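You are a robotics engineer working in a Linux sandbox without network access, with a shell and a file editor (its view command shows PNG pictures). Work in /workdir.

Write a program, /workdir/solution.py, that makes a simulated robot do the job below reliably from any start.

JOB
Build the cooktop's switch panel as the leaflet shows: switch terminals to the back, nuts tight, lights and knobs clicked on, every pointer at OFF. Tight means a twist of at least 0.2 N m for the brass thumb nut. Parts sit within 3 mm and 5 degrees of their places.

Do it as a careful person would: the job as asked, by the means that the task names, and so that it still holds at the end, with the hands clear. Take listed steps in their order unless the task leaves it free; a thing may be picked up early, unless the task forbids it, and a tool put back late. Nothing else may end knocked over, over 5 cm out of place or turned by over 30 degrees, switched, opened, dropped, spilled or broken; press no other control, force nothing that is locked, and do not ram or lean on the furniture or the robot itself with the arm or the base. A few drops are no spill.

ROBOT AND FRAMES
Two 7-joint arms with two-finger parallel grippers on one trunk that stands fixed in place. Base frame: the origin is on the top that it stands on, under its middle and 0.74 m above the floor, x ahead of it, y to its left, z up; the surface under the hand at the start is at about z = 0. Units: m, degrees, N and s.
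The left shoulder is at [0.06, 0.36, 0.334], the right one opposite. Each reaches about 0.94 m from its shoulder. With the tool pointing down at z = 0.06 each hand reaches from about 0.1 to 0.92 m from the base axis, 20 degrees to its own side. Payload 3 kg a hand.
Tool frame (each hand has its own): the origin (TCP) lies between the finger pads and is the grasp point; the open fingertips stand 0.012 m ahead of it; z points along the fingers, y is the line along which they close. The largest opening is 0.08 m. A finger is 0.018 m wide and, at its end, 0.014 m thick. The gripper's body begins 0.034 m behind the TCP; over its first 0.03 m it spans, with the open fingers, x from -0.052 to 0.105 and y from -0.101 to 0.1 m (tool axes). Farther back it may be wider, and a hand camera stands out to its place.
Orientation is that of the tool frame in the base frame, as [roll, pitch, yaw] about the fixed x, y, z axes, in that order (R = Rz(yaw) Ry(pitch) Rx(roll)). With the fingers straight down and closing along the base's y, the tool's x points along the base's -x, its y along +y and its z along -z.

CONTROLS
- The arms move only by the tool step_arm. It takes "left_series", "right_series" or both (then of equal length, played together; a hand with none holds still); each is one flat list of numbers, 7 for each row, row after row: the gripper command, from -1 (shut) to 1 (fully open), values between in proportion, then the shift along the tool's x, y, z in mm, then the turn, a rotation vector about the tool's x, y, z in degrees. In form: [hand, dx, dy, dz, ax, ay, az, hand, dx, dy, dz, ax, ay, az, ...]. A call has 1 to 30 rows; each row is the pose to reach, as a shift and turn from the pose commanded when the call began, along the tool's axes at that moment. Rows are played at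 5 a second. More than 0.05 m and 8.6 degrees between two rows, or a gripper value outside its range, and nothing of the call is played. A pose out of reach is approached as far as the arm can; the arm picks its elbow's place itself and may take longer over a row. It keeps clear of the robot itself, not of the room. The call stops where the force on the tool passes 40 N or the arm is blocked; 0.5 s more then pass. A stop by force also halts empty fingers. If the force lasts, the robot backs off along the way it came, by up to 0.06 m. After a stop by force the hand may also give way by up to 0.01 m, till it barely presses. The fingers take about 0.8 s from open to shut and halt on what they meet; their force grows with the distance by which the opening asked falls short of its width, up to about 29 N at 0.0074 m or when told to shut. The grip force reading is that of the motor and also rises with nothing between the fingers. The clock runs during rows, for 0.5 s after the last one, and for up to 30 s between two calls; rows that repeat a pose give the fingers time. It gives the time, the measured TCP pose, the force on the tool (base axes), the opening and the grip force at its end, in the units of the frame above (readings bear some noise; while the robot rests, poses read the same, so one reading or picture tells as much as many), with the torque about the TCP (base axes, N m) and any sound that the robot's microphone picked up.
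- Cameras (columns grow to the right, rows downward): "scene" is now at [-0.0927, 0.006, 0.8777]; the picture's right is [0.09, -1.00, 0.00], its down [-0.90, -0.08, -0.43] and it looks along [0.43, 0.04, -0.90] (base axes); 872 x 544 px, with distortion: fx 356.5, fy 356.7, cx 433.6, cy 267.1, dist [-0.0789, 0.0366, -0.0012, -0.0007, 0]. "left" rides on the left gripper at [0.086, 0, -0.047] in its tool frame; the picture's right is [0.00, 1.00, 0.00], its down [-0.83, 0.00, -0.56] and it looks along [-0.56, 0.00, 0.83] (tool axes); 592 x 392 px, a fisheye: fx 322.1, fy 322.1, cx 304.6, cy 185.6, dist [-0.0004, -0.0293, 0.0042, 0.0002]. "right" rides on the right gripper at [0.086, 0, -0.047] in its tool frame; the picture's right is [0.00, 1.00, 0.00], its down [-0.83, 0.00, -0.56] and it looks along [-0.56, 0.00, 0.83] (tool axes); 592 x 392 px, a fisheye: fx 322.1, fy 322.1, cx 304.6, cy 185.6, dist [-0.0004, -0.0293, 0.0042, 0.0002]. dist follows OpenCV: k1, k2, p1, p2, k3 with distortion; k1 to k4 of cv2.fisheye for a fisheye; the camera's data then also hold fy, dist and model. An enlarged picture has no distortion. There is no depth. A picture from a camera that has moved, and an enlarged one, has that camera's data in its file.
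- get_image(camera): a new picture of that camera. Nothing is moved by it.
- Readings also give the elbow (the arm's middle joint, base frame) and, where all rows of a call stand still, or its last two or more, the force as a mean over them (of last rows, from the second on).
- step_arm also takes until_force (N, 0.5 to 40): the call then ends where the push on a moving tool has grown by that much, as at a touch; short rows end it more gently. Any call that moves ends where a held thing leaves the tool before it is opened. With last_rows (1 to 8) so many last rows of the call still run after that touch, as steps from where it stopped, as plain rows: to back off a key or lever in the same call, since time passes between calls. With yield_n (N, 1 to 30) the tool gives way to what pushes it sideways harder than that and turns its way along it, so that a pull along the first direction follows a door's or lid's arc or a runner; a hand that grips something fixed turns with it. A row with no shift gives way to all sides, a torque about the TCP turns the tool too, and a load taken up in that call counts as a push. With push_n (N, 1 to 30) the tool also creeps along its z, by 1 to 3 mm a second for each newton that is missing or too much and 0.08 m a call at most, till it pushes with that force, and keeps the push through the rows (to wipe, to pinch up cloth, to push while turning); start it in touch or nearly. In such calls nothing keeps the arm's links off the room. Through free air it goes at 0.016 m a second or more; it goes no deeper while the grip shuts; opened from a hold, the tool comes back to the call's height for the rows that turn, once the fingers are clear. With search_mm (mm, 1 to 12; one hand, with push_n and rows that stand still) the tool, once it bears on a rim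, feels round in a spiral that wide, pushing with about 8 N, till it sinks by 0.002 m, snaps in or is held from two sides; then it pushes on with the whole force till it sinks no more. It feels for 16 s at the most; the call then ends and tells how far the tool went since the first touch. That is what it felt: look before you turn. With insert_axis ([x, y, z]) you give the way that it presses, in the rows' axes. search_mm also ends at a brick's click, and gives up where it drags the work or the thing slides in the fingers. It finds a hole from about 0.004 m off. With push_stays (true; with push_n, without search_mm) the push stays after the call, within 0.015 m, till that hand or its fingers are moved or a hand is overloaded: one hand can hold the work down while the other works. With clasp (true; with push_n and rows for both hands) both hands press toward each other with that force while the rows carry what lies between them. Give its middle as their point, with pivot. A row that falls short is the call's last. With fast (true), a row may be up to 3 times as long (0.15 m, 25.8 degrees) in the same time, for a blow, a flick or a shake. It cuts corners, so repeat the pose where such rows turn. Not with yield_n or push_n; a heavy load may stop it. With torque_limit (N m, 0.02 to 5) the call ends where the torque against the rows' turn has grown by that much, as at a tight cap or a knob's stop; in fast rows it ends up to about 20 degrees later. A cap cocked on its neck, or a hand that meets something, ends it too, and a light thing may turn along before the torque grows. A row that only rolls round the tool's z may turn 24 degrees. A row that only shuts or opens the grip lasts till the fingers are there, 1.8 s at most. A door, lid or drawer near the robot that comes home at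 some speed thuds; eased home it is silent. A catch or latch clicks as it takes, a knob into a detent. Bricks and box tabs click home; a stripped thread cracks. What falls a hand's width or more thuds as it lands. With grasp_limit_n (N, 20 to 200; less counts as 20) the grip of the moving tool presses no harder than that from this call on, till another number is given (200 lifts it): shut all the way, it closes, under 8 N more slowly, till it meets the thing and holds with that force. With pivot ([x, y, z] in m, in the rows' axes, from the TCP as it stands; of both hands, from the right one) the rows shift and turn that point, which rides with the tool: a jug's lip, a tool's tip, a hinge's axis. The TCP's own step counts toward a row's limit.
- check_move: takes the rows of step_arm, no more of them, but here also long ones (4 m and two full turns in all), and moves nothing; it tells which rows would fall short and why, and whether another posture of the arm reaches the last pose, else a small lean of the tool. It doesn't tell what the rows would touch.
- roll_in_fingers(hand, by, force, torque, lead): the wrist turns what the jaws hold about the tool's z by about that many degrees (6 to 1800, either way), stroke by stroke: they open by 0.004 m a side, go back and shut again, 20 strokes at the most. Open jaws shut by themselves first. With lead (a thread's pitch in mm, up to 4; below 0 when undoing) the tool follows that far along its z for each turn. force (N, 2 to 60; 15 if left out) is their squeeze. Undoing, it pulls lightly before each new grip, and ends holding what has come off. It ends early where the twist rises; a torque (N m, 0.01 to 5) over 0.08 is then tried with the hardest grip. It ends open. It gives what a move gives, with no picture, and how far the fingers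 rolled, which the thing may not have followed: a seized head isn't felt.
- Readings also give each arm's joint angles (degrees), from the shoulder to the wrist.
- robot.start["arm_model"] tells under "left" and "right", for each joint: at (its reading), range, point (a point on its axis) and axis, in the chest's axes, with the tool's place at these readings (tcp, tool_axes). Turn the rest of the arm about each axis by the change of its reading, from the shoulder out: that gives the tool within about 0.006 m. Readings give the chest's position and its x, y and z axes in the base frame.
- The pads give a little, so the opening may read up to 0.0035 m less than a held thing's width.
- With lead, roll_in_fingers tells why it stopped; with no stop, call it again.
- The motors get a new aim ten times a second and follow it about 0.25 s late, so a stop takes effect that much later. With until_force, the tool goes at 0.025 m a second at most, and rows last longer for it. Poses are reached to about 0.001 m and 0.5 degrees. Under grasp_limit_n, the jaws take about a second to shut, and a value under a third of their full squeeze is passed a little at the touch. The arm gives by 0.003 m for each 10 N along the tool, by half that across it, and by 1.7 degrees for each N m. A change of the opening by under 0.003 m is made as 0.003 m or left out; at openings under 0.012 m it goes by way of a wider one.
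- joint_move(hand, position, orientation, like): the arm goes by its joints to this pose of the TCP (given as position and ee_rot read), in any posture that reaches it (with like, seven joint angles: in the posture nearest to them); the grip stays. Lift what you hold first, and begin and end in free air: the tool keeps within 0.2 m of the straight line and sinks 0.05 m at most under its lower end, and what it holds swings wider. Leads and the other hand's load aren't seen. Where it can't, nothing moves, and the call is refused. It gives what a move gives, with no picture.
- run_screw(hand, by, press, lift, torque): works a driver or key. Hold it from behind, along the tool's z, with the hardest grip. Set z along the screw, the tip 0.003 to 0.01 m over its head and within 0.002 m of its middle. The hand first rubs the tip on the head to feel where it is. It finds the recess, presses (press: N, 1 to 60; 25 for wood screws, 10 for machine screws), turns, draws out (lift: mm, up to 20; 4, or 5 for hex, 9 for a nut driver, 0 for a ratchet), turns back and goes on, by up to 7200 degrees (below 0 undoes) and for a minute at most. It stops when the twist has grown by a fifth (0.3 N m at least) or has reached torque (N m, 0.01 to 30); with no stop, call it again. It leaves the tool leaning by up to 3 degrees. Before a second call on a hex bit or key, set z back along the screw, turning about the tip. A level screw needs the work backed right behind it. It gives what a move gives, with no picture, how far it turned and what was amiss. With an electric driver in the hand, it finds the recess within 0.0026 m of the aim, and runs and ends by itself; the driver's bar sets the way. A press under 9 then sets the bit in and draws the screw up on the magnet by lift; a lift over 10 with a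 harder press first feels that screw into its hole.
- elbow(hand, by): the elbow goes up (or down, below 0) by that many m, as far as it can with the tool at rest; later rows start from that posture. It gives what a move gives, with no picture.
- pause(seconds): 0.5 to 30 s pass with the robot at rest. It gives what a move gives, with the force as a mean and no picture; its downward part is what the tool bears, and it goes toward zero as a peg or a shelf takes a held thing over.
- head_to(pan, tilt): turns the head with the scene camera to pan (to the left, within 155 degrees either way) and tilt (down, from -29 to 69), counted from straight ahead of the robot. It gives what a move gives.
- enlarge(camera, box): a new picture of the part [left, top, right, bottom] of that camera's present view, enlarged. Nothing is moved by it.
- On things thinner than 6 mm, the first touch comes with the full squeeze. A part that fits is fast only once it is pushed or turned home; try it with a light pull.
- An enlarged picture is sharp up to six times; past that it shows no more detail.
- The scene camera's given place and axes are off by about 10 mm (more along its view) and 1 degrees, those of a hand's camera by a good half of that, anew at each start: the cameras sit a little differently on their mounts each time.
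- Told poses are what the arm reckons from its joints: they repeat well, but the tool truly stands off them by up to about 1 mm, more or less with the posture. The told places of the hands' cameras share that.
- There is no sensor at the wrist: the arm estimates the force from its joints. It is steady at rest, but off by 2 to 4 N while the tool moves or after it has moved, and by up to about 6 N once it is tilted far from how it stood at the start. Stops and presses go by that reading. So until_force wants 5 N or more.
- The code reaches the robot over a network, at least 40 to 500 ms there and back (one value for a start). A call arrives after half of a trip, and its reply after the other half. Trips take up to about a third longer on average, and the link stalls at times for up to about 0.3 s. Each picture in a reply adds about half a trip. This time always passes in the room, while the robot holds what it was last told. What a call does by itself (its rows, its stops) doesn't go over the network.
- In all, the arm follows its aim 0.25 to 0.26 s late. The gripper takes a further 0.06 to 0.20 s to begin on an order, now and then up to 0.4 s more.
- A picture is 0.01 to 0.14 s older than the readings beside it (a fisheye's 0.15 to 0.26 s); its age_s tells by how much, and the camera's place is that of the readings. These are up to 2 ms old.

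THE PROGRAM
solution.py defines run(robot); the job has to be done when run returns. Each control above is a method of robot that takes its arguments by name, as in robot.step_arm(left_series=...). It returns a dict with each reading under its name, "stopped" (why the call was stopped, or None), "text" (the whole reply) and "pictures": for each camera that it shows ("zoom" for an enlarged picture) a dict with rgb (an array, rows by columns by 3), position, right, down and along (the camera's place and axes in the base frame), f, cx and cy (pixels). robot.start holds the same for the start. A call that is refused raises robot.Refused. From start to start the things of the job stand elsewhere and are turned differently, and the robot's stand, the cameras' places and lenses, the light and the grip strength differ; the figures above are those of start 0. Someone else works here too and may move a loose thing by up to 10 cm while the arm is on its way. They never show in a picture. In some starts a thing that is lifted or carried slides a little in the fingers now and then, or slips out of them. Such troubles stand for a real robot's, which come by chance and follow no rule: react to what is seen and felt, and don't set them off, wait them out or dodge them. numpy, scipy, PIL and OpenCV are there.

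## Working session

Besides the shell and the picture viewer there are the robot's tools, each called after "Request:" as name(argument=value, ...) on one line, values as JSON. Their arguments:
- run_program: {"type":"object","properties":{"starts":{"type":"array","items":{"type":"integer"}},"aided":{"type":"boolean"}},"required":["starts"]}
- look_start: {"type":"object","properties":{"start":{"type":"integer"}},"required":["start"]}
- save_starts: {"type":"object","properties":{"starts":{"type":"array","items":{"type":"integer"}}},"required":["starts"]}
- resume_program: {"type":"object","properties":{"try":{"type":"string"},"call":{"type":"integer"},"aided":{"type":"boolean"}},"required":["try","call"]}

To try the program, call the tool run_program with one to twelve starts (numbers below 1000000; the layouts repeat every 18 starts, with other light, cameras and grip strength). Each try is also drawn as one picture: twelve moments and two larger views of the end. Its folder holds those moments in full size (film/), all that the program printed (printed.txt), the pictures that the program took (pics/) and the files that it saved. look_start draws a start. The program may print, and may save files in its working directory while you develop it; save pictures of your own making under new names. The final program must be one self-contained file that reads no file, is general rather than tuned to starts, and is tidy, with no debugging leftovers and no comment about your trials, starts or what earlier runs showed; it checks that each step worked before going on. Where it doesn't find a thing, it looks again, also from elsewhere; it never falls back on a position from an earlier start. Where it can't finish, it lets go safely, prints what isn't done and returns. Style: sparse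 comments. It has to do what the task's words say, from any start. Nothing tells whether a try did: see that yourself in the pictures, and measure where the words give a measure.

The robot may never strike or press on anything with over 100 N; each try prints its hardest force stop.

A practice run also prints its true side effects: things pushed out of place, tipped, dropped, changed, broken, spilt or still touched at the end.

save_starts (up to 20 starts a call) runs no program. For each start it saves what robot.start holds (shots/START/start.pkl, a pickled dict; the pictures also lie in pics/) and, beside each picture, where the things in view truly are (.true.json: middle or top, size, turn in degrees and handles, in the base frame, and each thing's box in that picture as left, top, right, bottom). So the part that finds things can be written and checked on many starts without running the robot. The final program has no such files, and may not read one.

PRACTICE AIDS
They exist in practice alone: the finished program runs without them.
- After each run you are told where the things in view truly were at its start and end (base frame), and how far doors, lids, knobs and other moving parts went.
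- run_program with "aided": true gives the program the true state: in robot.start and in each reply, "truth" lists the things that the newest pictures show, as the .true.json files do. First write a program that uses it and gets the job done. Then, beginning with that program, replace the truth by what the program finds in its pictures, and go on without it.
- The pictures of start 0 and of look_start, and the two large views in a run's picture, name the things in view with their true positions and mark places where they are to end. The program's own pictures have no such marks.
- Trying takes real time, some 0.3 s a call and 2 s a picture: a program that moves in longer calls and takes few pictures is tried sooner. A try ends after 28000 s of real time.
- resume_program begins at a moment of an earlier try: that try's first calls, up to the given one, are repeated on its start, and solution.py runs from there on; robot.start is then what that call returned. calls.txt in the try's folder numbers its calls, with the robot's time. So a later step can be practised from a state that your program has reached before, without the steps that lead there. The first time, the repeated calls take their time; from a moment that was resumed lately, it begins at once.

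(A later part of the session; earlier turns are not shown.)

```bash
cd /workdir; cat dev/core.py
```

```text
"""Builds the cooktop's switch panel.

Lengths are in mm, angles in degrees, poses 4x4 matrices in the base frame.
A part's frame has x to its back, y to its left and z up.
"""
import itertools

import cv2
import numpy as np
from numpy.linalg import inv, norm
from scipy.optimize import least_squares
from scipy.spatial import cKDTree
from scipy.spatial.transform import Rotation


class Trouble(Exception):
    """A step did not work."""


# ---------------------------------------------------------------- geometry

def spin(axis, angle):
    a = np.radians(angle)
    k = "xyz".index(axis)
    i, j = (k + 1) % 3, (k + 2) % 3
    m = np.zeros(np.shape(a) + (3, 3))
    m[..., k, k] = 1
    m[..., i, i] = m[..., j, j] = np.cos(a)
    m[..., j, i] = np.sin(a)
    m[..., i, j] = -np.sin(a)
    return m


def pose_of(position, axes):
    pose = np.eye(4)
    pose[:3, :3], pose[:3, 3] = axes, position
    return pose


def shift(x=0.0, y=0.0, z=0.0):
    return pose_of((x, y, z), np.eye(3))


def turn(axis, angle):
    return pose_of((0, 0, 0), spin(axis, angle))


def twist(v):
    return pose_of(v[:3], Rotation.from_rotvec(v[3:], degrees=True).as_matrix())


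def untwist(pose):
    return np.r_[pose[:3, 3], Rotation.from_matrix(pose[:3, :3]).as_rotvec(degrees=True)]


def apart(a, b):
    v = untwist(inv(a) @ b)
    return norm(v[:3]), norm(v[3:])


def between(a, b, count):
    v = untwist(inv(a) @ b)
    return [a @ twist(v * (i + 1) / count) for i in range(count)]


def carry(pose, points):
    return np.asarray(points, float) @ pose[:3, :3].T + pose[:3, 3]


def heading(v):
    return np.degrees(np.arctan2(v[1], v[0]))


def lattice(xs, ys, zs, step=8):
    ticks = [np.linspace(a, b, int(np.ceil((b - a) / step)) + 1) for a, b in (xs, ys, zs)]
    return np.stack(np.meshgrid(*ticks), -1).reshape(-1, 3)


def circle(radius, z, x=0.0, y=0.0, count=24):
    a = np.linspace(0, 2 * np.pi, count, endpoint=False)
    return np.stack([x + radius * np.cos(a), y + radius * np.sin(a), z + 0 * a], 1)


DOWN = np.diag([-1.0, 1, -1, 1])


# -------------------------------------------------------------------- arms

def beads(link, a, b, radius, count):
    return [(link, *p, radius) for p in np.linspace(a, b, count)]


LIMITS = np.array([[-164, 164], [-99, 99], [-164, 164], [6, 174], [-164, 164], [-33, 179], [-209, 119]])
UPPER_ARM, FOREARM, WRIST = np.array([[82.5, 0, 316], [-82.5, 0, 384], [-88, 0, 207]])

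# Balls that fill an arm: link, centre in the link's frame, radius.
BODY = np.array(
    beads(0, (0, 0, -310), (0, 0, -200), 76, 4) + beads(0, (-70, -22, -300), (-70, 22, -300), 80, 2)
    + beads(1, (0, 0, -160), (0, -70, 0), 60, 5)
    + beads(2, (0, 70, 0), (0, 0, 170), 60, 5) + beads(2, (0, 0, 0), (0, 0, 80), 60, 2)
    + beads(3, (-82, 0, -110), (0, 55, 0), 60, 4) + beads(4, (0, -55, 0), (-82, 0, 110), 60, 4)
    + beads(5, (0, 0, -230), (0, 40, -170), 57, 2) + beads(5, (0, 75, -140), (0, 85, -50), 35, 3)
    + beads(5, (0, 30, 0), (0, 70, 0), 55, 2)
    + beads(6, (0, 0, 0), (-88, 0, -30), 55, 3) + beads(6, (-88, 0, 20), (-88, 0, 65), 47, 2)
    + beads(7, (0, -60, -122), (0, 0, -122), 30, 2) + beads(7, (0, -72, -68), (0, 72, -68), 34, 5)
    + beads(7, (-40, -80, -57), (-40, 80, -57), 14, 7) + beads(7, (50, 0, -85), (91, 0, -58), 17, 2)
    + beads(7, (0, -42, 0), (0, 42, 0), 13, 4))


def hand_boxes(opening):
    """The hand as boxes in the tool frame: lower and upper corners, and the margin to keep."""
    y = opening / 2
    boxes = [(-9, y, -8, 9, y + 14, 12, 1.5), (-10, y + 2, -34, 10, y + 24, -8, 1),
             (-9, -y - 14, -8, 9, -y, 12, 1.5), (-10, -y - 24, -34, 10, -y - 2, -8, 1),
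             (-23, -90, -50, 21, 90, -34.5, 2), (-18, -100, -50, 18, 100, -38, 2), (-52, -102, -100, 33, 102, -46, 3),
             (30, -8, -100, 80, 8, -62, 3), (75, -14, -75, 104, 14, -46, 3)]
    boxes = np.array(boxes)
    return boxes[:, :3], boxes[:, 3:6], boxes[:, 6]


class Arm:
    def __init__(self, side, reply):
        self.side = side
        self.outward = 1 if side == "left" else -1
        self.shoulder = np.array([60, 360 * self.outward, 334.3])
        self.sense = np.array([-self.outward, 1] * 3 + [-self.outward])
        self.body = BODY
        self.read(reply)
        self.aim, self.opening, self.parked = self.pose, 80, False

    def read(self, reply):
        def get(name):
            return np.array(reply[f"{self.side}_{name}"], float)

        self.joints, self.gap, self.force = get("joint angles"), get("finger_gap") * 1000, get("ft_force")
        self.pose = pose_of(get("position") * 1000,
                            Rotation.from_euler("xyz", get("ee_rot"), degrees=True).as_matrix())

    def bear(self, points):
        """Counts these points (tool frame) as part of the hand."""
        self.body = np.vstack([BODY] + [np.r_[7, p, 4] for p in points])

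    def links(self, joints):
        q = np.asarray(joints, float) * self.sense
        axes = [spin("z", 0 * q[..., 0])]
        for i, axis in enumerate("zyzyzyz"):
            axes.append(axes[-1] @ spin(axis, q[..., i]))
        shoulder = self.shoulder + 0 * q[..., :3]
        elbow = shoulder + axes[3] @ UPPER_ARM
        wrist = elbow + axes[4] @ FOREARM
        origins = [shoulder] * 3 + [elbow] * 2 + [wrist] * 2 + [wrist + axes[6] @ WRIST]
        return np.stack(origins, -2), np.stack(axes, -3)

    def tool(self, joints):
        origins, axes = self.links(joints)
        return pose_of(origins[7], axes[7])

    def balls(self, joints):
        origins, axes = self.links(joints)
        link = self.body[:, 0].astype(int)
        return origins[..., link, :] + (axes[..., link, :, :] @ self.body[:, 1:4, None])[..., 0]

    def solve(self, pose):
        """All postures that reach a pose, in steps of the last joint."""
        q7 = np.arange(LIMITS[6, 0] + 3, LIMITS[6, 1] - 2, 2.5) * self.sense[6]
        r6 = pose[:3, :3] @ spin("z", -q7)
        v6 = np.einsum("nji,nj->ni", r6, self.shoulder - pose[:3, 3] + r6 @ WRIST)
        a, b = norm(UPPER_ARM), norm(FOREARM)
        found = []
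        with np.errstate(invalid="ignore"):
            q4 = np.degrees(np.arccos(((v6 ** 2).sum(1) - a * a - b * b) / (2 * a * b))
                            + np.arctan2(UPPER_ARM[0], UPPER_ARM[2]) - np.arctan2(FOREARM[0], FOREARM[2]))
            v4 = -FOREARM - spin("y", -q4) @ UPPER_ARM
            for s, t in itertools.product((1, -1), repeat=2):
                q6 = np.degrees(s * np.arccos(v4[:, 2] / np.hypot(v6[:, 0], v6[:, 2]))
                                - np.arctan2(v6[:, 0], v6[:, 2]))
                q5 = heading(v4.T) - heading(np.einsum("nij,nj->in", spin("y", q6), v6))
                r3 = r6 @ spin("y", -q6) @ spin("z", -q5) @ spin("y", -q4)
                q1, q3 = heading(t * r3[:, :, 2].T), heading(t * r3[:, 2].T * [[-1], [1], [0]])
                q = np.stack([q1, t * np.degrees(np.arccos(r3[:, 2, 2])), q3, q4, q5, q6], 1)
                found.append(np.c_[(q + 180) % 360 - 180, q7] * self.sense)
        found = np.vstack(found)
        return found[((found > LIMITS[:, 0] + 1.5) & (found < LIMITS[:, 1] - 1.5)).all(1)]


def strain(joints):
    """How awkward postures are."""
    room = np.minimum(joints - LIMITS[:, 0], LIMITS[:, 1] - joints)
    return (np.maximum(np.array([15, 15, 15, 8, 15, 10, 20]) - room, 0).sum(1) * 3
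            + abs(joints) @ [0.05, 0, 0.25, 0, 0.3, 0, 0] + np.maximum(80 - joints[:, 3], 0))


def gaps(a, a_radii, b, b_radii):
    d = (a ** 2).sum(-1)[..., :, None] + (b ** 2).sum(-1)[..., None, :] - 2 * a @ np.swapaxes(b, -1, -2)
    return (np.sqrt(np.maximum(d, 0)) - a_radii[:, None] - b_radii).min((-1, -2))


# ------------------------------------------------------------------ motion

POLE = np.array(beads(0, (0, 0, 0), (-93, 0, 880), 26, 30) + beads(0, (0, 0, 10), (0, 0, 30), 46, 2)
                + beads(0, (0, 0, 103), (68, 0, 103), 16, 5))
TRAVEL_FLOOR = 72


class Motion:
    """Moves the arms, clear of each other and of the known surroundings."""

    def __init__(self, robot):
        self.robot = robot
        self.arms = [Arm(side, robot.start) for side in ("left", "right")]
        self.walls = cKDTree(lattice((790, 790), (-1200, 1200), (0, 800), 40))
        self.random = np.random.default_rng(0)

    def other(self, arm):
        return self.arms[arm is self.arms[0]]

    def call(self, control, **args):
        try:
            reply = getattr(self.robot, control)(**args)
        except self.robot.Refused as refusal:
            raise Trouble(f"{control} was refused: {refusal}") from None
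        if "left_position" in reply:
            for arm in self.arms:
                arm.read(reply)
        return reply

    def slack(self, arm, joints, floor=None, beside=None):
        """The clearance of each posture, less the margins."""
        other = self.other(arm)
        at, link, radii = arm.balls(joints), arm.body[:, 0], arm.body[:, 4]
        inner, outer, moving, hand = link <= 2, link >= 5, link >= 2, link == 7
        low = at[..., 2] - radii
        extra = 0 if floor is None else 8
        slack = [gaps(at[:, outer], radii[outer], at[:, inner], radii[inner]) - 18,
                 gaps(at[:, moving], radii[moving], other.balls(other.joints if beside is None else beside),
                      other.body[:, 4]) - 18 - extra,
                 gaps(at[:, moving], radii[moving], POLE[:, 1:4], POLE[:, 4]) - 12 - extra,
                 (self.walls.query(at[:, outer], distance_upper_bound=150)[0] - radii[outer]).min(1) - 14 - extra,
                 low[:, moving & ~hand].min(1) - 45]
        if floor is not None:
            slack.append(low[:, moving].min(1) - floor)
        return np.min(slack, 0)

    def postures(self, arm, poses, beside=None):
        """The cost and first posture of the easiest way to follow poses; None if there is none."""
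        costs = last = None
        for pose in poses[::-1]:
            joints = arm.solve(pose)
            cost = strain(joints)
            if last is not None and len(joints):
                change = abs(joints[:, None] - last).max(2)
                cost += (costs + 0.5 * change + np.where(change > 45, np.inf, 0)).min(1)
            best = [i for i in np.argsort(cost)[:70] if np.isfinite(cost[i])]
            if not best:
                return None
            slack = self.slack(arm, joints[best], beside=beside)
            if slack.max() < 0:
                return None
            last, costs = joints[best][slack >= 0], (cost[best] + 2 * np.maximum(15 - slack, 0))[slack >= 0]
        costs = costs / len(poses) + 0.05 * abs(last - arm.joints).max(1)
        return costs.min(), last[costs.argmin()]

    def route(self, arm, goal):
        ends = np.array([arm.joints, goal])
        excused = np.minimum(self.slack(arm, ends, TRAVEL_FLOOR), 0) - 2

        def free(a, b):
            joints = np.linspace(a, b, int(abs(a - b).max() / 2.5) + 2)
            least = np.minimum((excused + 0.4 * abs(joints[:, None] - ends).max(2)).min(1), 0)
            return (self.slack(arm, joints, TRAVEL_FLOOR) >= least).all()

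        if free(*ends):
            return [goal]
        trees = [[[ends[0]]], [[ends[1]]]]
        for i in range(1500):
            via = ends[0] + self.random.choice([0, 1, self.random.random()]) * (ends[1] - ends[0])
            via += self.random.normal([0, -8, 0, -12, 0, 10, 0], 6 + i / 12)
            via = np.clip(via, LIMITS[:, 0] + 6, LIMITS[:, 1] - 6)
            if self.slack(arm, via[None], TRAVEL_FLOOR)[0] < 10:
                continue
            joined = []
            for tree in trees:
                path = min(tree, key=lambda p: norm(p[-1] - via))
                if free(path[-1], via):
                    tree.append(path + [via])
                    joined.append(path)
            if len(joined) == 2:
                path, short = joined[0] + [via] + joined[1][::-1], [0]
                while short[-1] < len(path) - 1:
                    k = short[-1]
                    short.append(next(j for j in range(len(path) - 1, k, -1) if j == k + 1 or free(path[k], path[j])))
                return [path[k] for k in short[1:]]
        raise Trouble(f"no clear way for the {arm.side} arm")

    def swing(self, arm, goal, pose=None, depth=0):
        """One joint move, halved while the tool would stray from the straight line."""
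        way = arm.links(np.linspace(arm.joints, goal, 21))[0][:, 7]
        stray = norm(way - np.linspace(way[0], way[-1], 21), axis=1).max()
        if depth < 3 and (stray > 130 or way[:, 2].min() < way[[0, -1], 2].min() - 30):
            self.swing(arm, (arm.joints + goal) / 2, None, depth + 1)
            return self.swing(arm, goal, pose, depth + 1)
        pose = arm.tool(goal) if pose is None else pose
        reply = self.call("joint_move", hand=arm.side, position=(pose[:3, 3] / 1000).tolist(), like=goal.tolist(),
                          orientation=Rotation.from_matrix(pose[:3, :3]).as_euler("xyz", degrees=True).tolist())
        arm.aim = pose
        if reply["stopped"] or apart(arm.pose, pose)[0] > 4:
            arm.aim = arm.pose
            raise Trouble(f"the {arm.side} arm was stopped on its way: {reply['stopped']}")

    def travel(self, arm, goal, pose=None):
        arm.parked = False
        for via in self.route(arm, goal):
            self.swing(arm, via, pose if via is goal else None)

    def series(self, arm, poses):
        back = inv(arm.aim)
        return {f"{arm.side}_series": [float(v) for p in poses for v in (arm.opening / 40 - 1, *untwist(back @ p))]}

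    def reachable(self, arm, poses):
        return "fall short" not in self.call("check_move", **self.series(arm, poses))["text"]

    def glide(self, arm, *goals, speed=120, **options):
        """Straight moves through the goals; True if the last one was reached."""
        poses = [arm.aim]
        for goal in goals:
            length, angle = apart(poses[-1], goal)
            poses += between(poses[-1], goal, int(max(length * 5 / speed, angle / 8)) + 1)
        for i in range(1, len(poses), 30):
            rows = poses[i:i + 30]
            reply = self.call("step_arm", **self.series(arm, rows), **options)
            length, angle = apart(arm.pose, rows[-1])
            if reply["stopped"] or length > 3 or angle > 2.5:
                arm.aim = arm.pose
                return False
            arm.aim = rows[-1]
        return True

    def grip(self, arm, opening):
        arm.opening = opening
        self.call("step_arm", **self.series(arm, [arm.aim]))

    def press(self, arm, force, rows=3, **options):
        reply = self.call("step_arm", **self.series(arm, [arm.aim] * rows), push_n=force, **options)
        arm.aim = arm.pose
        return reply["text"]
```

```bash
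cd /workdir; cat dev/parts.py dev/plan.py dev/tru.py dev/mech.py solution.py
```

```text
from core import *


# ------------------------------------------------------------------- parts

def block_of(xs, ys, top):
    return np.vstack([lattice(xs, ys, (z, z), 9) for z in np.linspace(top, 1, int(top / 14) + 2)])


def post_of(radius, low, top, x=0.0, y=0.0):
    return np.vstack([circle(r, z, x, y, int(r) + 4) for z in np.linspace(low, top, int((top - low) / 10) + 2)
                      for r in np.arange(radius, 0, -9)])


ANY_YAW = range(0, 360, 30)
BOTH_WAYS = (0, 180)
LEANS = (0, -15, 15, -30, 30, 45)


class Kind:
    """A sort of part as it rests, with its frame under its middle."""

    def __init__(self, name, cloud, holds, symmetric=False, body=np.eye(4)):
        self.name, self.cloud, self.symmetric, self.body = name, np.vstack(cloud), symmetric, body
        self.grasps = sorted((Grasp(yaw, lean, offset, height, width, fits)
                              for yaws, leans, offsets, height, width, fits in holds
                              for yaw, lean, offset in itertools.product(yaws, leans, offsets)),
                             key=lambda grasp: grasp.cost)


class Grasp:
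    """The pads' lowest bumps at a height on the part; fits: it can be mounted from this grasp."""

    def __init__(self, yaw, lean, offset, height, width, fits):
        self.width, self.fits, self.opening = width, fits, min(width + 16, 80)
        self.cost = abs(lean) + 3 * abs(offset)
        self.pose = (turn("z", yaw) @ shift(offset, 0, height) @ DOWN @ turn("y", lean)
                     @ shift(5.5 * np.sign(lean), 0, -8.4))


SWITCH = Kind("switch", [block_of((-22, 22), (-20, 20), 25), lattice((31, 31), (-16, 16), (18, 18)), post_of(4, 32, 52)],
              [(BOTH_WAYS, LEANS, [0], 15, 40, True), (ANY_YAW, LEANS, [0], 40, 6, False)])
PLATE = Kind("plate", [lattice((-29, 29), (-170, 170), (3, 3), 10)],
             [((90, 270), [0], [0, -8, 8, -16, 16], height, 58, True) for height in (-3.5, 1.5)])
NUT = Kind("nut", [post_of(13, 1, 15)],
           [(ANY_YAW, [0], [0], 7, 25, True), (ANY_YAW, LEANS[1:], [0, -5, 5], 7, 25, False)], symmetric=True)
RING = Kind("ring", [post_of(21, 1, 9)],
            [(ANY_YAW, [0], [0], 5.6, 42, True), (ANY_YAW, LEANS[1:], [0, -6, 6, -11, 11], 6.2, 42, False)],
            symmetric=True)
KNOB = Kind("knob", [post_of(18.5, 1, 6), block_of((-17, 17), (-5, 5), 24)],
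            [(BOTH_WAYS, [0], [0], 15, 10, True), (BOTH_WAYS, LEANS[1:], [0, -8, 8], 16, 10, False),
             (ANY_YAW, [0], [0], 5, 37, False)])
LIGHT = Kind("standing light", [post_of(6.5, 0, 10.5), post_of(4, -14, 0)],
             [(ANY_YAW, [0], [0], 5.6, 13, True)], symmetric=True)
LYING_LIGHT = Kind("light", [block_of((-5, 5), (-6.5, 6.5), 13), block_of((6, 19), (-4, 4), 10)],
                   [([180], [46], [0], 6.5, 13, True), (BOTH_WAYS, LEANS[:5], [0], 6.3, 13, False),
                    ((90, 270), [0], [0], 5.6, 24.5, False)],
                   symmetric=True, body=shift(5.25, 0, 6.5) @ turn("y", -90))
PANEL = Kind("panel", [lattice((-50, 50), (-194, 194), (13, 13), 10), post_of(9, 20, 42, 0, 152),
                       post_of(9, 20, 42, 0, -152), post_of(3, 48, 57, 0, 152), post_of(3, 48, 57, 0, -152)], [])
BLOCK = Kind("block", [block_of((-18, 18), (-40, 40), 20)], [])


class Part:
    def __init__(self, kind, pose, colour=""):
        self.kind, self.pose, self.colour = kind, pose, colour

    @property
    def spot(self):
        return self.pose[:2, 3]

    def __str__(self):
        return f"{self.colour} {self.kind.name}".strip()
from parts import *


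# ---------------------------------------------------------------- planning

PARKED = np.array([-75.0, -12, 0, 108, 0, 72, 0])


class Way:
    """How an arm gets down to a pose: the posture to hover in, and the poses from there on."""

    def __init__(self, arm, cost, joints, poses):
        self.arm, self.cost, self.joints, self.poses = arm, cost, joints, poses


class Planner(Motion):
    def __init__(self, robot):
        super().__init__(robot)
        self.parts = []
        self.clutter = np.zeros((0, 3))

    def cloud(self, without=None):
        return np.vstack([self.clutter] + [carry(p.pose, p.kind.cloud) for p in self.parts if p is not without])

    def parking(self, arm, spot):
        """A rest posture, with the shoulder's housing turned aside from work nearby."""
        towards = spot[:2] - arm.shoulder[:2]
        if norm(towards) > 260:
            return arm.joints if arm.parked else PARKED
        first = np.clip(-arm.outward * heading(towards), -60, 75)
        if arm.parked and abs(arm.joints[0] - first) < 25:
            return arm.joints
        return np.r_[first, -12, PARKED[0] - first, PARKED[3:]]

    def park(self, arm, spot):
        rest = self.parking(arm, spot)
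        if rest is not arm.joints:
            self.travel(arm, rest)
            arm.parked = True

    @staticmethod
    def hand_clear(poses, opening, cloud):
        low, high, margin = hand_boxes(opening)
        corners = np.array([c for box in zip(low, high) for c in itertools.product(*zip(*box))])
        if carry(poses[-1], corners)[:, 2].min() < 0.8:
            return False
        cloud = cloud[norm(cloud[:, :2] - poses[-1][:2, 3], axis=1) < 220]
        for a, b in zip(poses[::-1], poses[-2::-1]):
            for pose in [a] + between(a, b, 4)[:-1]:
                points = carry(inv(pose), cloud)[:, None]
                if (norm(np.maximum(np.maximum(low - points, points - high), 0), axis=2) < margin).any():
                    return False
        return True

    def way_to(self, arm, tool, opening, cloud, rise=30):
        lowest = (carry(tool, arm.body[arm.body[:, 0] == 7, 1:4])[:, 2] - arm.body[arm.body[:, 0] == 7, 4]).min()
        lift = max(TRAVEL_FLOOR + 8 - lowest, rise + 10)
        spot = tool[:2, 3]
        outward = min((spot - c for c in [a.shoulder[:2] for a in self.arms] + [np.zeros(2)]), key=norm)
        options = [(0, rise, 0)]
        if norm(outward) < 260:
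            options += [(70, rise, 15), (90, 12, 30)]
        for away, near, penalty in options:
            poses = [shift(*(outward / norm(outward) * away), lift) @ tool, shift(z=near) @ tool, tool]
            found = self.postures(arm, poses, self.parking(self.other(arm), spot))
            if found and self.hand_clear(poses, opening, cloud):
                return Way(arm, found[0] + penalty + 20 * arm.parked, found[1], poses)
        return None
from parts import *
import json,glob
def from_truth(things):
    out=[]
    for t in things:
        c=np.array(t['centre'])*1000;n=t['name'];Y=turn('z',t['yaw']+90);F=shift(c[0],c[1],0)@Y
        if 'switch' in n: out.append(Part(SWITCH,F@shift(-4.5,0,max(0,c[2]-26)),n.split()[0]))
        elif 'plate' in n: out.append(Part(PLATE,F@shift(z=c[2]-2)))
        elif 'nut' in n: out.append(Part(NUT,F))
        elif 'ring' in n: out.append(Part(RING,F))
        elif 'knob' in n: out.append(Part(KNOB,F))
        elif 'light' in n:
            if c[2]>12: out.append(Part(LIGHT,F@shift(z=c[2]+1.75),n.split()[0]))
            else: out.append(Part(LYING_LIGHT,F@turn('z',90)@shift(-7),n.split()[0]))
    return out
def layout(s):
    T={}
    for f in glob.glob('/workdir/shots/%d/pics/*.true.json'%s):
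        for t in json.load(open(f))['things']: T[t['name'],tuple(t['centre'])]=t
    return from_truth(T.values())
from plan import *
from tru import *
import pickle, lib0
np.set_printoptions(precision=1,suppress=True,linewidth=200)
PAN={'left':shift(303.57,35.0),'right':shift(302.65,35.5)}
class Mech(Planner):
    def __init__(s,robot):
        super().__init__(robot);s.parts=layout(0);s.panel=Part(PANEL,shift(303.1,35.2));s.parts.append(s.panel);s.n=0;s.last=robot.start
        s.walls=cKDTree(np.vstack([s.walls.data,carry(shift(550,58)@turn('y',29),lattice((0,0),(-210,210),(0,305),20))]))
        s.parts.append(Part(BLOCK,shift(463,315)));s.parts.append(Part(KNOB,shift(546,-226)@turn('z',8)))
    def call(s,control,**a):
        try: r=super().call(control,**a)
        except Trouble:
            if control=='joint_move':
                arm=s.arms[a['hand']=='right'];print('REFUSED',arm.side,arm.joints,np.array(a['like']),'other',s.other(arm).joints,s.slack(arm,np.linspace(arm.joints,a['like'],8),TRAVEL_FLOOR))
            raise
        if 'left_position' in r: s.last=r
        ex=[l for l in r['text'].split('\n') if l.strip() and not l.startswith(('left_','right_','left ','right ','chest','head','clock'))]
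        h=a.get('hand') or ('left' if 'left_series' in a else 'right')
        if control not in('get_image','enlarge') and (control!='check_move' and ex or 'short' in r['text']):
            arm=s.arms[h=='right'];print('  ',control,h[0],arm.pose[:3,3],'F',arm.force,'gap',round(arm.gap,1),r.get('clock'),(' | '.join(ex) if control!='check_move' else r['text']).replace('; the commanded pose is now the measured one','').replace("; the commanded pose now lies on the row's line, as far along as the tool got",'')[:330])
        return r
    def zoom(s,arm,name,X,rad):
        c=dict(s.robot.start['pictures'][arm.side]) if 'pictures' in s.robot.start and arm.side in s.robot.start['pictures'] else dict(pickle.load(open('/workdir/shots/0/start.pkl','rb'))['pictures'][arm.side])
        p,R=arm.pose[:3,3]/1000,arm.pose[:3,:3]
        c['position']=p+R@[.086,0,-.047];c['right']=R@[0,1,0];c['down']=R@[-.826,0,-.5635];c['along']=R@[-.5635,0,.826]
        u=lib0.project(c,(np.array(X)+np.vstack([np.eye(3),-np.eye(3)])*rad)/1000)
        box=[int(max(0,u[:,0].min())),int(max(0,u[:,1].min())),int(min(592,u[:,0].max())),int(min(392,u[:,1].max()))]
        r=s.robot.enlarge(camera=arm.side,box=box);p=r['pictures']['zoom']
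        cv2.imwrite(name+'.png',p['rgb'][...,::-1]);pickle.dump((p,{k:v for k,v in s.last.items() if k!='pictures'},r.get('truth')),open(name+'.pkl','wb'));return r
    def tell(s,arm,name):
        r=s.robot.get_image(camera=arm.side);print('   truth',[(t['centre'],t['yaw'],t['tilt']) for t in r['truth'] if name in t['name']]);return r
    def enter(s,w):
        s.park(s.other(w.arm),w.poses[-1][:3,3]);s.travel(w.arm,w.joints,w.poses[0])
        if not s.reachable(w.arm,w.poses[1:]): raise Trouble('unreachable')
    def pick(s,part,name,arms=None,fits=True):
        best=None;cloud=s.cloud(part)
        for g in part.kind.grasps:
            if g.fits!=fits or best and g.cost>best[0]: continue
            for a in arms or s.arms:
                w=s.way_to(a,part.pose@g.pose,g.opening,cloud)
                if w and (not best or w.cost+g.cost<best[0]): best=(w.cost+g.cost,g,w)
        _,g,w=best;arm=w.arm;print('PICK',part,arm.side,w.joints)
        s.enter(w);s.grip(arm,g.opening);s.zoom(arm,name+'_look',part.pose[:3,3]+[0,0,10],45 if part.kind is not PLATE else 120)
        T=[q for q in from_truth(s.robot.get_image(camera=arm.side)['truth']) if q.kind is part.kind and q.colour==part.colour and all(norm(q.spot-o.spot)>15 for o in s.parts if o is not part)]
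        q=min(T,key=lambda q:norm(q.spot-part.spot))
        if norm(q.spot-part.spot)>3: print('MOVED',q.spot);part.pose=q.pose;return s.pick(part,name,arms,fits)
        s.glide(arm,w.poses[1]);s.glide(arm,w.poses[2],speed=25,until_force=10)
        s.grip(arm,0);held=inv(g.pose);t=(inv(arm.pose)@part.pose)[:3,3];held[[0,2],3]=t[[0,2]];print('   gap',arm.gap)
        s.zoom(arm,name+'_grip',arm.pose[:3,3],35 if part.kind is not PLATE else 120)
        s.glide(arm,*w.poses[1::-1],speed=100)
        arm.bear(carry(held,part.kind.cloud[::5]));s.parts.remove(part)
        return arm,held@part.kind.body
    def over(s,arm,held,seat,rise,name,free=False,opening=50):
        cloud=s.cloud();ways=[s.way_to(arm,PAN[arm.side]@seat@turn('z',y)@inv(held),opening,cloud,rise) for y in (range(0,360,15) if free else [0])]
        w=min((w for w in ways if w),key=lambda w:w.cost);print('PLACE',w.joints,w.poses[2][:3,3],heading(w.poses[2][:3,0]))
        s.enter(w);s.zoom(arm,name+'_held',arm.pose[:3,3],35 if name!='plate' else 120);s.zoom(arm,name+'_target',(PAN[arm.side]@seat)[:3,3],40)
        s.glide(arm,w.poses[1],speed=80);return w
    def leave(s,w,opening,name,part,seat):
        arm=w.arm;s.grip(arm,opening);arm.bear([]);s.glide(arm,shift(z=w.poses[0][2,3]-arm.aim[2,3])@arm.aim,speed=100)
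        s.zoom(arm,name+'_after',(PAN[arm.side]@seat)[:3,3]+[0,0,10],45 if name!='plate' else 120);part.pose=s.panel.pose@seat;s.parts.append(part)
    def get(s,kind,xy): return min((p for p in s.parts if p.kind is kind),key=lambda p:norm(p.spot-xy))

    def done(s,*kinds):
        if SWITCH in kinds:
            for p,y in zip([p for p in s.parts if p.kind is SWITCH],(99,33,-33,-99)): p.pose=s.panel.pose@shift(0,y,14.5)
        if PLATE in kinds: s.get(PLATE,(0,0)).pose=s.panel.pose@shift(0,0,41.7)
        if NUT in kinds:
            for p,y in zip([p for p in s.parts if p.kind is NUT],(152,-152)): p.pose=s.panel.pose@shift(0,y,44.7)
        if LIGHT in kinds:
            for p,y in zip([p for p in s.parts if p.kind is LYING_LIGHT],(66,-66)): p.pose=s.panel.pose@shift(17,y,44.7);p.kind=LIGHT
        if RING in kinds:
            for p,y in zip([p for p in s.parts if p.kind is RING],(99,33,-33,-99)): p.pose=s.panel.pose@shift(0,y,44.7)
        for a in s.arms: a.opening=a.gap;a.parked=abs(a.joints[0]+a.joints[2]+75)<10
import sys,os; sys.path.insert(0,'/workdir/dev')
from mech import *
def run(robot):
    m=Mech(robot);m.done(SWITCH,PLATE);m.get(NUT,(336,-224)).pose=m.panel.pose@shift(0,152,44.7)
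    p=m.get(LYING_LIGHT,(504,239));seat=shift(17,-66,44.7);n='light0'
    arm,held=m.pick(p,n);w=m.over(arm,held,seat,17,n,free=True,opening=21) if 0 else (None)
    cloud=m.cloud();ways=[m.way_to(arm,PAN[arm.side]@shift(z=8.5)@seat@turn('z',y)@inv(held),21,cloud,9) for y in range(0,360,15)]
    print([round(w.cost) if w else None for w in ways])
    w=min((w for w in ways if w),key=lambda w:w.cost);print('PLACE',w.joints,w.poses[2][:3,3],heading(w.poses[2][:3,0]))
    m.enter(w);m.zoom(arm,n+'_held',arm.pose[:3,3],25);m.zoom(arm,n+'_target',(PAN[arm.side]@seat)[:3,3],40)
    m.glide(arm,w.poses[1],speed=80);m.zoom(arm,n+'_near',arm.pose[:3,3],35)
    m.glide(arm,w.poses[2],speed=10,until_force=5);print('   off',arm.pose[:3,3]-w.poses[2][:3,3])
    if arm.pose[2,3]-w.poses[2][2,3]>2:
        m.press(arm,8,search_mm=3,insert_axis=(-arm.aim[2,:3]).tolist());print('   off',arm.pose[:3,3]-w.poses[2][:3,3])
    m.zoom(arm,n+'_in',arm.pose[:3,3],35)
    p.kind=LIGHT;m.leave(w,22,n,p,seat);m.tell(arm,'light')
    cloud=m.cloud(p);ways=[m.way_to(arm,PAN[arm.side]@seat@turn('z',y)@shift(z=22.5)@DOWN,0,cloud,20) for y in range(0,360,30)]
    w=min((w for w in ways if w),key=lambda w:w.cost);m.enter(w);m.grip(arm,0);m.zoom(arm,n+'_pre',(PAN[arm.side]@seat)[:3,3]+[0,0,8],30)
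    m.glide(arm,w.poses[1]);m.glide(arm,w.poses[2],speed=15,until_force=5);print('   off',arm.pose[:3,3]-w.poses[2][:3,3])
    m.press(arm,28,rows=10);print('   off',arm.pose[:3,3]-w.poses[2][:3,3])
    m.glide(arm,w.poses[0]);m.grip(arm,40);m.zoom(arm,n+'_done',(PAN[arm.side]@seat)[:3,3]+[0,0,8],30);m.tell(arm,'light')
    p=m.get(RING,(385,-439));seat=shift(0,-99,44.7);n='ring0'
    arm,held=m.pick(p,n);w=m.over(arm,held,seat,25,n,free=True,opening=50)
    m.glide(arm,shift(z=-2)@w.poses[2],speed=20,until_force=6);print('   off',arm.pose[:3,3]-w.poses[2][:3,3])
    m.leave(w,50,n,p,seat);m.tell(arm,'ring')
    p=m.get(KNOB,(448,-207));seat=shift(0,-99,54);n='knob0'
    arm,held=m.pick(p,n);w=m.over(arm,held,seat,16,n,opening=20)
    m.glide(arm,shift(z=-2)@w.poses[2],speed=10,until_force=5);print('   off',arm.pose[:3,3]-w.poses[2][:3,3])
    m.press(arm,28,rows=10);print('   off',arm.pose[:3,3]-w.poses[2][:3,3])
    m.leave(w,30,n,p,seat);m.tell(arm,'knob')
```

View /workdir/start0/pics/000_scene.png

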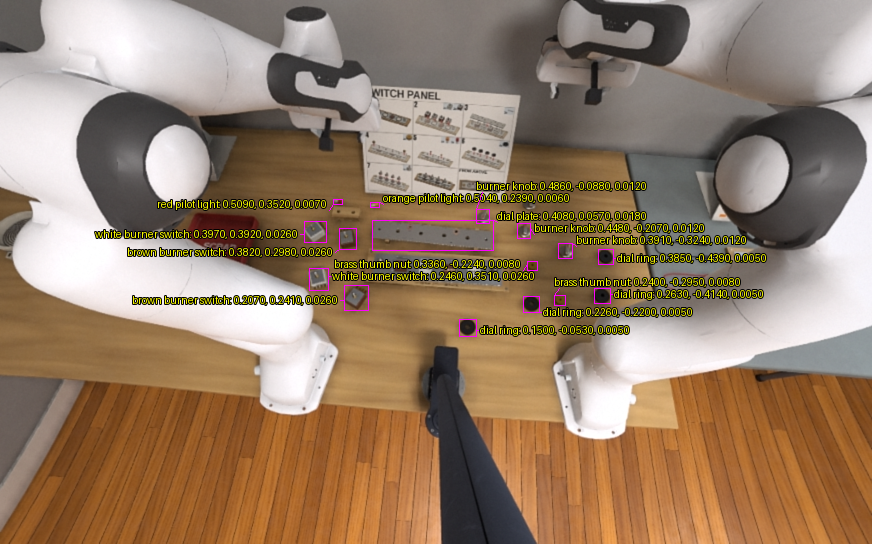

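```bash
cd /workdir; cat dev/lib0.py dev/geo.py dev/ba0.py dev/ba1.py dev/mont.py dev/last.sh; cat shots/0/pics/*scene*.true.json | head -c 2500; ls runs/013_start0 runs/013_start0/pics | head -60
```

```text
import numpy as np, cv2, pickle, time
from scipy.spatial.transform import Rotation as Rot
def rz(a): return Rot.from_euler('z',a,degrees=True).as_matrix()
def ry(a): return Rot.from_euler('y',a,degrees=True).as_matrix()
def rx(a): return Rot.from_euler('x',a,degrees=True).as_matrix()
DOWN=np.diag([-1.,1,-1])
class B:
    def __init__(s,robot):
        s.r=robot; s.last=robot.start; s.g={h:s.last[h+'_finger_gap']/0.04-1 if s.last[h+'_gripper_force']<5 else -1 for h in('left','right')}; s.log=[]
    def pose(s,h):
        return np.array(s.last[h+'_position']), Rot.from_euler('xyz',s.last[h+'_ee_rot'],degrees=True).as_matrix()
    def do(s,name,show=False,**k):
        t=time.time(); r=getattr(s.r,name)(**k)
        if 'left_position' in r: s.last=r
        if show: print(name,'%.1fs'%(time.time()-t),r['text'],list(r.get('pictures',{})))
        return r
    def rows(s,h,p,R=None,g=None,v=0.04,w=8,n=None):
        p0,R0=s.pose(h)
        if R is None:R=R0
        if g is not None: s.g[h]=g
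        d=R0.T@(np.array(p)-p0); a=Rot.from_matrix(R0.T@R).as_rotvec(degrees=True)
        n=n or int(max(1,np.ceil(np.linalg.norm(d)/v),np.ceil(np.linalg.norm(a)/w)))
        return [float(x) for i in range(1,n+1) for x in [np.clip(s.g[h],-1,1),*(d*1000*i/n),*(a*i/n)]]
    def go(s,h,p,R=None,g=None,v=0.04,w=8,show=False,n=None,**k):
        r=s.do('step_arm',show,**{h+'_series':s.rows(h,p,R,g,v,w,n)},**k)
        p1,R1=s.pose(h)
        print('go',h,np.round(p,4),'err',np.round((p1-p)*1000,1),'rot',None if R is None else np.round(Rot.from_matrix(R1@R.T).as_rotvec(degrees=True),2),'F',r[h+'_ft_force'],'gap',r[h+'_finger_gap'],r['stopped'],'t',r['clock'])
        return r
    def pic(s,name,cam,box=None):
        t=time.time()
        r=s.r.enlarge(camera=cam,box=box) if box is not None else s.r.get_image(camera=cam)
        p=r['pictures']['zoom' if box is not None else cam]
        cv2.imwrite(name+'.png',p['rgb'][:,:,::-1])
        pickle.dump((p,{k:v for k,v in s.last.items() if k!='pictures'},r.get('truth')),open(name+'.pkl','wb'))
        print('pic',name,p['rgb'].shape,p['f'],'%.1fs'%(time.time()-t))
        return p
def project(p,X):
    X=np.atleast_2d(X)-p['position'];c=np.stack([X@p['right'],X@p['down'],X@p['along']],-1)
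    x=c[:,:2]/c[:,2:];r=np.linalg.norm(x,axis=1,keepdims=True)+1e-12;k=p.get('dist')
    if p.get('model')=='fisheye':
        t=np.arctan(r);x=x/r*t*(1+k[0]*t**2+k[1]*t**4+k[2]*t**6+k[3]*t**8)
    elif p.get('model')=='radial': x=x*(1+k[0]*r**2+k[1]*r**4)
    return x*[p['f'],p.get('fy',p['f'])]+[p['cx'],p['cy']]
def handcam(b,h):
    p,R=b.pose(h);c=dict(b.r.start['pictures'][h])
    c['position']=p+R@[.086,0,-.047];c['right']=R@[0,1,0];c['down']=R@[-.826,0,-.5635];c['along']=R@[-.5635,0,.826]
    return c
def zoom(b,name,h,X,rad):
    c=handcam(b,h) if h!='scene' else b.scene
    X=np.atleast_2d(X);P=np.vstack([X+np.array(d)*rad for d in([1,0,0],[-1,0,0],[0,1,0],[0,-1,0],[0,0,1],[0,0,-1])])
    u=project(c,P);H,W=c['rgb'].shape[:2]
    box=[int(max(0,u[:,0].min())),int(max(0,u[:,1].min())),int(min(W,u[:,0].max())),int(min(H,u[:,1].max()))]
    return b.pic(name,h,box)
def fine(b,h,p,R,tol=.00025,n=4):
    for i in range(n):
        p1,R1=b.pose(h)
        if np.linalg.norm(p1-p)<tol and np.linalg.norm(Rot.from_matrix(R1@R.T).as_rotvec(degrees=True))<.15: break
        b.go(h,p,R,n=1)
def grip(b,h,w,n=1,**k):
    b.g[h]=w/40-1
    r=b.do('step_arm',**{h+'_series':[float(b.g[h]),0,0,0,0,0,0]*n},**k)
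    print('grip',w,r[h+'_finger_gap'],r[h+'_gripper_force'],r[h+'_position'],r[h+'_ft_force'],r['stopped'],r['clock'])
def extra(r):
    print('   >>',[l for l in r['text'].split('\n') if not l.startswith(('left','right','chest','head','clock'))])
def truth(r,name):
    print('   truth',[(t['centre'],t['yaw'],t['tilt']) for t in r.get('truth',[]) if name in t['name']])
def tool(yaw): return rz(yaw+90)@DOWN
from ba0 import *
from mont import mont
cal=pickle.load(open('/workdir/dev/cal0.pkl','rb'))
def V(n,h='L',d=D): return fix(load(n,d),cal[h][:6])
def ortho(p,c,yaw,z,sx,sy,res):
    a=np.arange(-sx,sx,res);b=np.arange(sy,-sy,-res)
    G=np.stack([*np.meshgrid(a,b),np.zeros((len(b),len(a)))],-1).reshape(-1,3)@rz(yaw).T+[c[0],c[1],z]
    u=project(p,G).reshape(len(b),len(a),2).astype(np.float32)
    return cv2.remap(p['rgb'],u[...,0],u[...,1],cv2.INTER_CUBIC)[...,::-1].copy()
def seg(a,b,n=20):
    a,b=np.array(a,float),np.array(b,float);P=a+np.linspace(.12,.88,n)[:,None]*(b-a)
    return P,np.tile((b-a)/np.linalg.norm(b-a),(n,1))
def circ(x,y,z,r,a0=0,a1=360,n=36):
    t=np.radians(a0+(np.arange(n)+.5)/n*(a1-a0));c,s=np.cos(t),np.sin(t)
    return np.stack([x+r*c,y+r*s,z+0*c],1),np.stack([-s,c,0*c],1)
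def rect(x0,x1,y0,y1,z):
    c=[(x0,y0,z),(x1,y0,z),(x1,y1,z),(x0,y1,z)]
    return [seg(c[i],c[(i+1)%4]) for i in range(4)]
def cat(E): return np.vstack([e[0] for e in E]),np.vstack([e[1] for e in E])
def find(p,P,T,reach):
    u=project(p,P);t=project(p,P+1e-4*T)-u;t/=np.linalg.norm(t,axis=1,keepdims=True);n=t[:,::-1]*[1,-1]
    sc=p['f']/((P-p['position'])@p['along']);R=max(2,reach*np.median(sc));s=np.arange(-R-1,R+1.01,.5)
    Q=(u[:,None]+s[None,:,None]*n[:,None]).astype(np.float32)
    im=cv2.GaussianBlur(p['rgb'].astype(np.float32),(0,0),1)
    v=cv2.remap(im,Q[...,0],Q[...,1],cv2.INTER_LINEAR);g=v[:,4:]-v[:,:-4];g=np.linalg.norm(g-.6*g.mean(2,keepdims=True),axis=2)
    k=g.argmax(1);ok=(u>R+2).all(1)&(u<589-R).all(1)&(k>0)&(k<g.shape[1]-1)&(g.max(1)>4)
    w=np.maximum(g-.6*g.max(1,keepdims=True),0)*(abs(np.arange(g.shape[1])-k[:,None])<6)
    o=(w*s[2:-2]).sum(1)/(w.sum(1)+1e-9)
    return u+o[:,None]*n,n,ok/sc
def fit(views,model,x0,free,reaches=(2,1.2,.7,.4),draw=True,cols=3,size=500):
    x=dict(x0)
    def world(x):
        P,T=cat(model(x));R=rz(x['yaw']);return (P@R.T+[x['x'],x['y'],0])/1000,T@R.T
    for reach in reaches:
        P,T=world(x);obs=[find(p,P,T,reach/1000) for p in views]
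        def res(v):
            P,_=world({**x,**dict(zip(free,v))})
            return np.concatenate([((project(p,P)-e)*n).sum(1)*w*1000 for p,(e,n,w) in zip(views,obs)])
        s=least_squares(res,[x[k] for k in free],loss='cauchy',f_scale=reach/4);x.update(zip(free,s.x))
    print({k:round(float(x[k]),2) for k in free},'med',np.median(abs(s.fun[s.fun!=0])).round(3))
    if draw:
        ims=[]
        for p in views:
            im=p['rgb'][...,::-1].copy()
            for u in project(p,world(x)[0]):
                if abs(u).max()<2000: cv2.circle(im,tuple((u*16).astype(int)),16,(0,255,0),-1,16,4)
            ims.append(im)
        PICS.extend(ims)
    return x
PICS=[]
from lib0 import *
from scipy.optimize import least_squares
np.set_printoptions(precision=2,suppress=True,linewidth=200)
D='/workdir/runs/006_start0/'
def load(n,d=D): return pickle.load(open(d+n+'.pkl','rb'))[0]
def fix(p,d):
    q=dict(p);R=np.stack([p['right'],p['down'],p['along']],1);u,_,v=np.linalg.svd(R);R=u@v
    q['position']=p['position']+R@d[:3];R=R@Rot.from_rotvec(d[3:]).as_matrix()
    q['right'],q['down'],q['along']=R.T;return q
def back(p,u,z):
    u=np.atleast_2d(u);x=(u-[p['cx'],p['cy']])/p['f']
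    d=x[:,:1]*p['right']+x[:,1:]*p['down']+p['along']
    return p['position']+d*((z-p['position'][2])/d[:,2:])
def quads(p):
    im=cv2.GaussianBlur(p['rgb'].astype(np.float32),(0,0),.7)+8
    m=(np.log(im[...,0]/im[...,1])-.45*np.log(im[...,1]/im[...,2])>.17)
    out=[]
    for c in cv2.findContours(m.astype(np.uint8),0,1)[0]:
        if cv2.contourArea(c)<1500: continue
        if c.min()<4 or c.max()>587: continue
        h=cv2.convexHull(c);a=cv2.approxPolyDP(h,.04*cv2.arcLength(h,1),1)
        if len(a)!=4: continue
        a=a[:,0].astype(float);L=[]
        g=im[...,1]+im[...,2]
        for i in range(4):
            A,B_=a[i],a[(i+1)%4];t=(B_-A)/np.linalg.norm(B_-A);n=np.array([-t[1],t[0]])
            P=A+np.linspace(.15,.85,30)[:,None]*(B_-A);s=np.arange(-4,4.01,.25)
            Q=(P[:,None]+s[None,:,None]*n).astype(np.float32)
            v=abs(np.diff(cv2.remap(g,Q[...,0],Q[...,1],cv2.INTER_CUBIC),axis=1));v=np.maximum(v-.5*v.max(1,keepdims=True),0)
            o=(v*(s[1:]-.125)).sum(1)/v.sum(1);E=P+o[:,None]*n
            vx,vy,x0,y0=cv2.fitLine(E.astype(np.float32),cv2.DIST_HUBER,0,.01,.01)[:,0];L.append(np.array([vy,-vx,vx*y0-vy*x0]))
        X=np.array([np.cross(L[i-1],L[i]) for i in range(4)]);out.append(X[:,:2]/X[:,2:])
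    return out
if __name__=='__main__':
    obs=[]
    for h in 'LR':
        for i in range(10):
            p=load(h+str(i))
            for q in quads(p):
                W=back(p,q,.015);c=W.mean(0)
                if abs(c[0]-.31)>.03 or c[1]>.2 or abs(np.linalg.norm(W-np.roll(W,1,0),axis=1)-.034).max()>.002: continue
                for u,w in zip(q,W): obs.append((h,i,p,u,4*(c[1]<.08)+2*(w[0]>c[0])+(w[1]>c[1]),w))
    X0=np.array([np.mean([o[5] for o in obs if o[4]==k],0) for k in range(8)])
    def res(x):
        X=x[12:].reshape(8,3)
        return np.concatenate([(project(fix(p,x[:6] if h=='L' else x[6:12]),X[k])[0]-u)/p['f']*np.linalg.norm(X[k]-p['position'])*1000 for h,i,p,u,k,w in obs])
    s=least_squares(res,np.r_[np.zeros(12),X0.ravel()],x_scale=1e-3)
    for d in (s.x[:6],s.x[6:12]): print(d[:3]*1000,np.degrees(d[3:]))
    X=s.x[12:].reshape(8,3);print(X*1000);r=s.fun.reshape(-1,2);print('rms',r.std())
    for h in 'LR': print(h,[tuple(r[[o[:2]==(h,i) for o in obs]].mean(0).round(2).tolist()) for i in range(10) if any(o[:2]==(h,i) for o in obs)])
    np.save('/workdir/dev/cal0.npy',s.x)
from ba0 import *
def observe(D,h):
    obs=[]
    for i in range(10):
        p=load(h+str(i),D)
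        for q in quads(p):
            W=back(p,q,.015);c=W.mean(0)
            if abs(c[0]-.31)>.03 or c[1]>.2 or abs(np.linalg.norm(W-np.roll(W,1,0),axis=1)-.034).max()>.002: continue
            for u,w in zip(q,W): obs.append((i,p,u,4*(c[1]<.08)+2*(w[0]>c[0])+(w[1]>c[1]),w))
    return obs
M=np.array([[a*.017,c+b*.017,0] for c in(.066,-.066) for a in(-1,1) for b in(-1,1)])
if __name__=='__main__':
  out={}
  for h in 'LR':
    obs=observe(D,h)
    for free in (0,1):
        def res(x):
            X=M@Rot.from_rotvec(x[9:12]*[free,free,1]).as_matrix().T+x[6:9]
            return np.concatenate([(project(fix(p,x[:6]),X[k])[0]-u)/p['f']*np.linalg.norm(X[k]-p['position'])*1000 for i,p,u,k,w in obs])
        s=least_squares(res,np.r_[np.zeros(6),.3,.07,.015,0,0,0],x_scale=1e-3);x=s.x;r=s.fun.reshape(-1,2)
        print(h,x[:3]*1000,np.degrees(x[3:6]),x[6:9]*1000,np.degrees(x[9:]),'rms',r.std())
        print('  ',[tuple(r[[o[0]==i for o in obs]].mean(0).round(2).tolist()) for i in range(10)])
        if not free: out[h]=x
  pickle.dump(out,open('cal0.pkl','wb'))
import sys,cv2,numpy as np,glob,os
def mont(files,cols,size,out='/workdir/pics/t.png'):
    ims=[]
    for f in files:
        im=cv2.imread(f) if isinstance(f,str) else f
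        s=size/max(im.shape[:2]);im=cv2.resize(im,None,fx=s,fy=s,interpolation=cv2.INTER_AREA)
        if isinstance(f,str): cv2.putText(im,os.path.basename(f)[:-4],(4,16),0,.55,(0,255,0),1)
        ims.append(im)
    H=max(i.shape[0] for i in ims)
    ims=[cv2.copyMakeBorder(i,0,H-i.shape[0],0,size-i.shape[1],0) for i in ims]
    while len(ims)%cols: ims.append(np.zeros_like(ims[0]))
    cv2.imwrite(out,np.vstack([np.hstack(ims[i:i+cols]) for i in range(0,len(ims),cols)]))
if __name__=='__main__':
    d=glob.glob('/workdir/runs/%s*'%sys.argv[1])[0]
    fs=[]
    for n in sys.argv[4:]: fs+=sorted(glob.glob(d+'/'+n+'.png'))
    mont(fs,int(sys.argv[2]),int(sys.argv[3]))
#!/bin/bash
ls -d /workdir/runs/* | sort -V | tail -${1:-1}
{"time_s": 0.0, "things": [{"name": "brown burner switch", "centre": [0.207, 0.241, 0.026], "size": [0.04, 0.053, 0.052], "yaw": -116.0, "tilt": 0, "foot_top_z": [0.0, 0.052], "box": [344, 285, 368, 310]}, {"name": "white burner switch", "centre": [0.246, 0.351, 0.026], "size": [0.04, 0.053, 0.052], "yaw": 112.0, "tilt": 0, "foot_top_z": [0.0, 0.052], "box": [309, 268, 328, 290]}, {"name": "brown burner switch", "centre": [0.382, 0.298, 0.026], "size": [0.04, 0.053, 0.052], "yaw": -73.0, "tilt": 0, "foot_top_z": [0.0, 0.052], "box": [339, 228, 356, 249]}, {"name": "white burner switch", "centre": [0.397, 0.392, 0.026], "size": [0.04, 0.053, 0.052], "yaw": -135.0, "tilt": 0, "foot_top_z": [0.0, 0.052], "box": [304, 221, 326, 242]}, {"name": "dial plate", "centre": [0.408, 0.057, 0.018], "size": [0.34, 0.058, 0.003], "yaw": -92.0, "tilt": 0, "foot_top_z": [0.016, 0.019], "box": [372, 220, 493, 250]}, {"name": "dial ring", "centre": [0.226, -0.22, 0.005], "size": [0.042, 0.042, 0.009], "yaw": -76.0, "tilt": 0, "foot_top_z": [0.0, 0.009], "box": [523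, 296, 539, 312]}, {"name": "dial ring", "centre": [0.263, -0.414, 0.005], "size": [0.042, 0.042, 0.009], "yaw": 158.0, "tilt": 0, "foot_top_z": [0.0, 0.009], "box": [594, 288, 610, 303]}, {"name": "dial ring", "centre": [0.15, -0.053, 0.005], "size": [0.042, 0.042, 0.009], "yaw": -158.0, "tilt": 0, "foot_top_z": [0.0, 0.009], "box": [459, 319, 476, 336]}, {"name": "dial ring", "centre": [0.385, -0.439, 0.005], "size": [0.042, 0.042, 0.009], "yaw": -59.0, "tilt": 0, "foot_top_z": [0.0, 0.009], "box": [598, 249, 613, 264]}, {"name": "brass thumb nut", "centre": [0.24, -0.295, 0.008], "size": [0.026, 0.026, 0.015], "yaw": 20.0, "tilt": 0, "foot_top_z": [0.0, 0.015], "box": [554, 295, 565, 305]}, {"name": "brass thumb nut", "centre": [0.336, -0.224, 0.008], "size": [0.026, 0.026, 0.015], "yaw": 157.0, "tilt": 0, "foot_top_z": [0.0, 0.015], "box": [527, 261, 537, 270]}, {"name": "red pilot light", "centre": [0.509, 0.352, 0.007], "size": [0.013, 0.013, 0.024], "yaw": -89.0, "tilt": 92, "foot_top_z": [0.0, 0.013], "box": [333, 199, 342, 204]}, {"name": "orange pilot light", "centre": [0.504, 0.239, 0.006], "size": [0.013, 0.013, 0.024], "yaw": 20.0, "tilt": 92, "foot_top_z": [-0.001, 0.014], "box": [370, 202, 379, 207]}, {"name": "burner knob", "centre": [0.448, -0.207, 0.012], "size": [0.037, 0.035, 0.024], "yaw": -97.0, "tilt": 0, "foot_top_z": [0.0, 0.024], "box": [517, 223, 530, 238]}, {"name": "burner knob", "centrruns/013_start0:
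calls.txt
film
film.png
leaf.pkl
leaf.png
pics
pole1.pkl
pole1.png
pole2.pkl
pole2.png
pole3.pkl
pole3.png
printed.txt
solution.py

runs/013_start0/pics:
000_left.json
000_left.png
000_right.json
000_right.png
000_scene.json
000_scene.png
004_right.json
004_right.png
006_right.json
006_right.png
008_right.json
008_right.png
011_right.json
011_right.png
```

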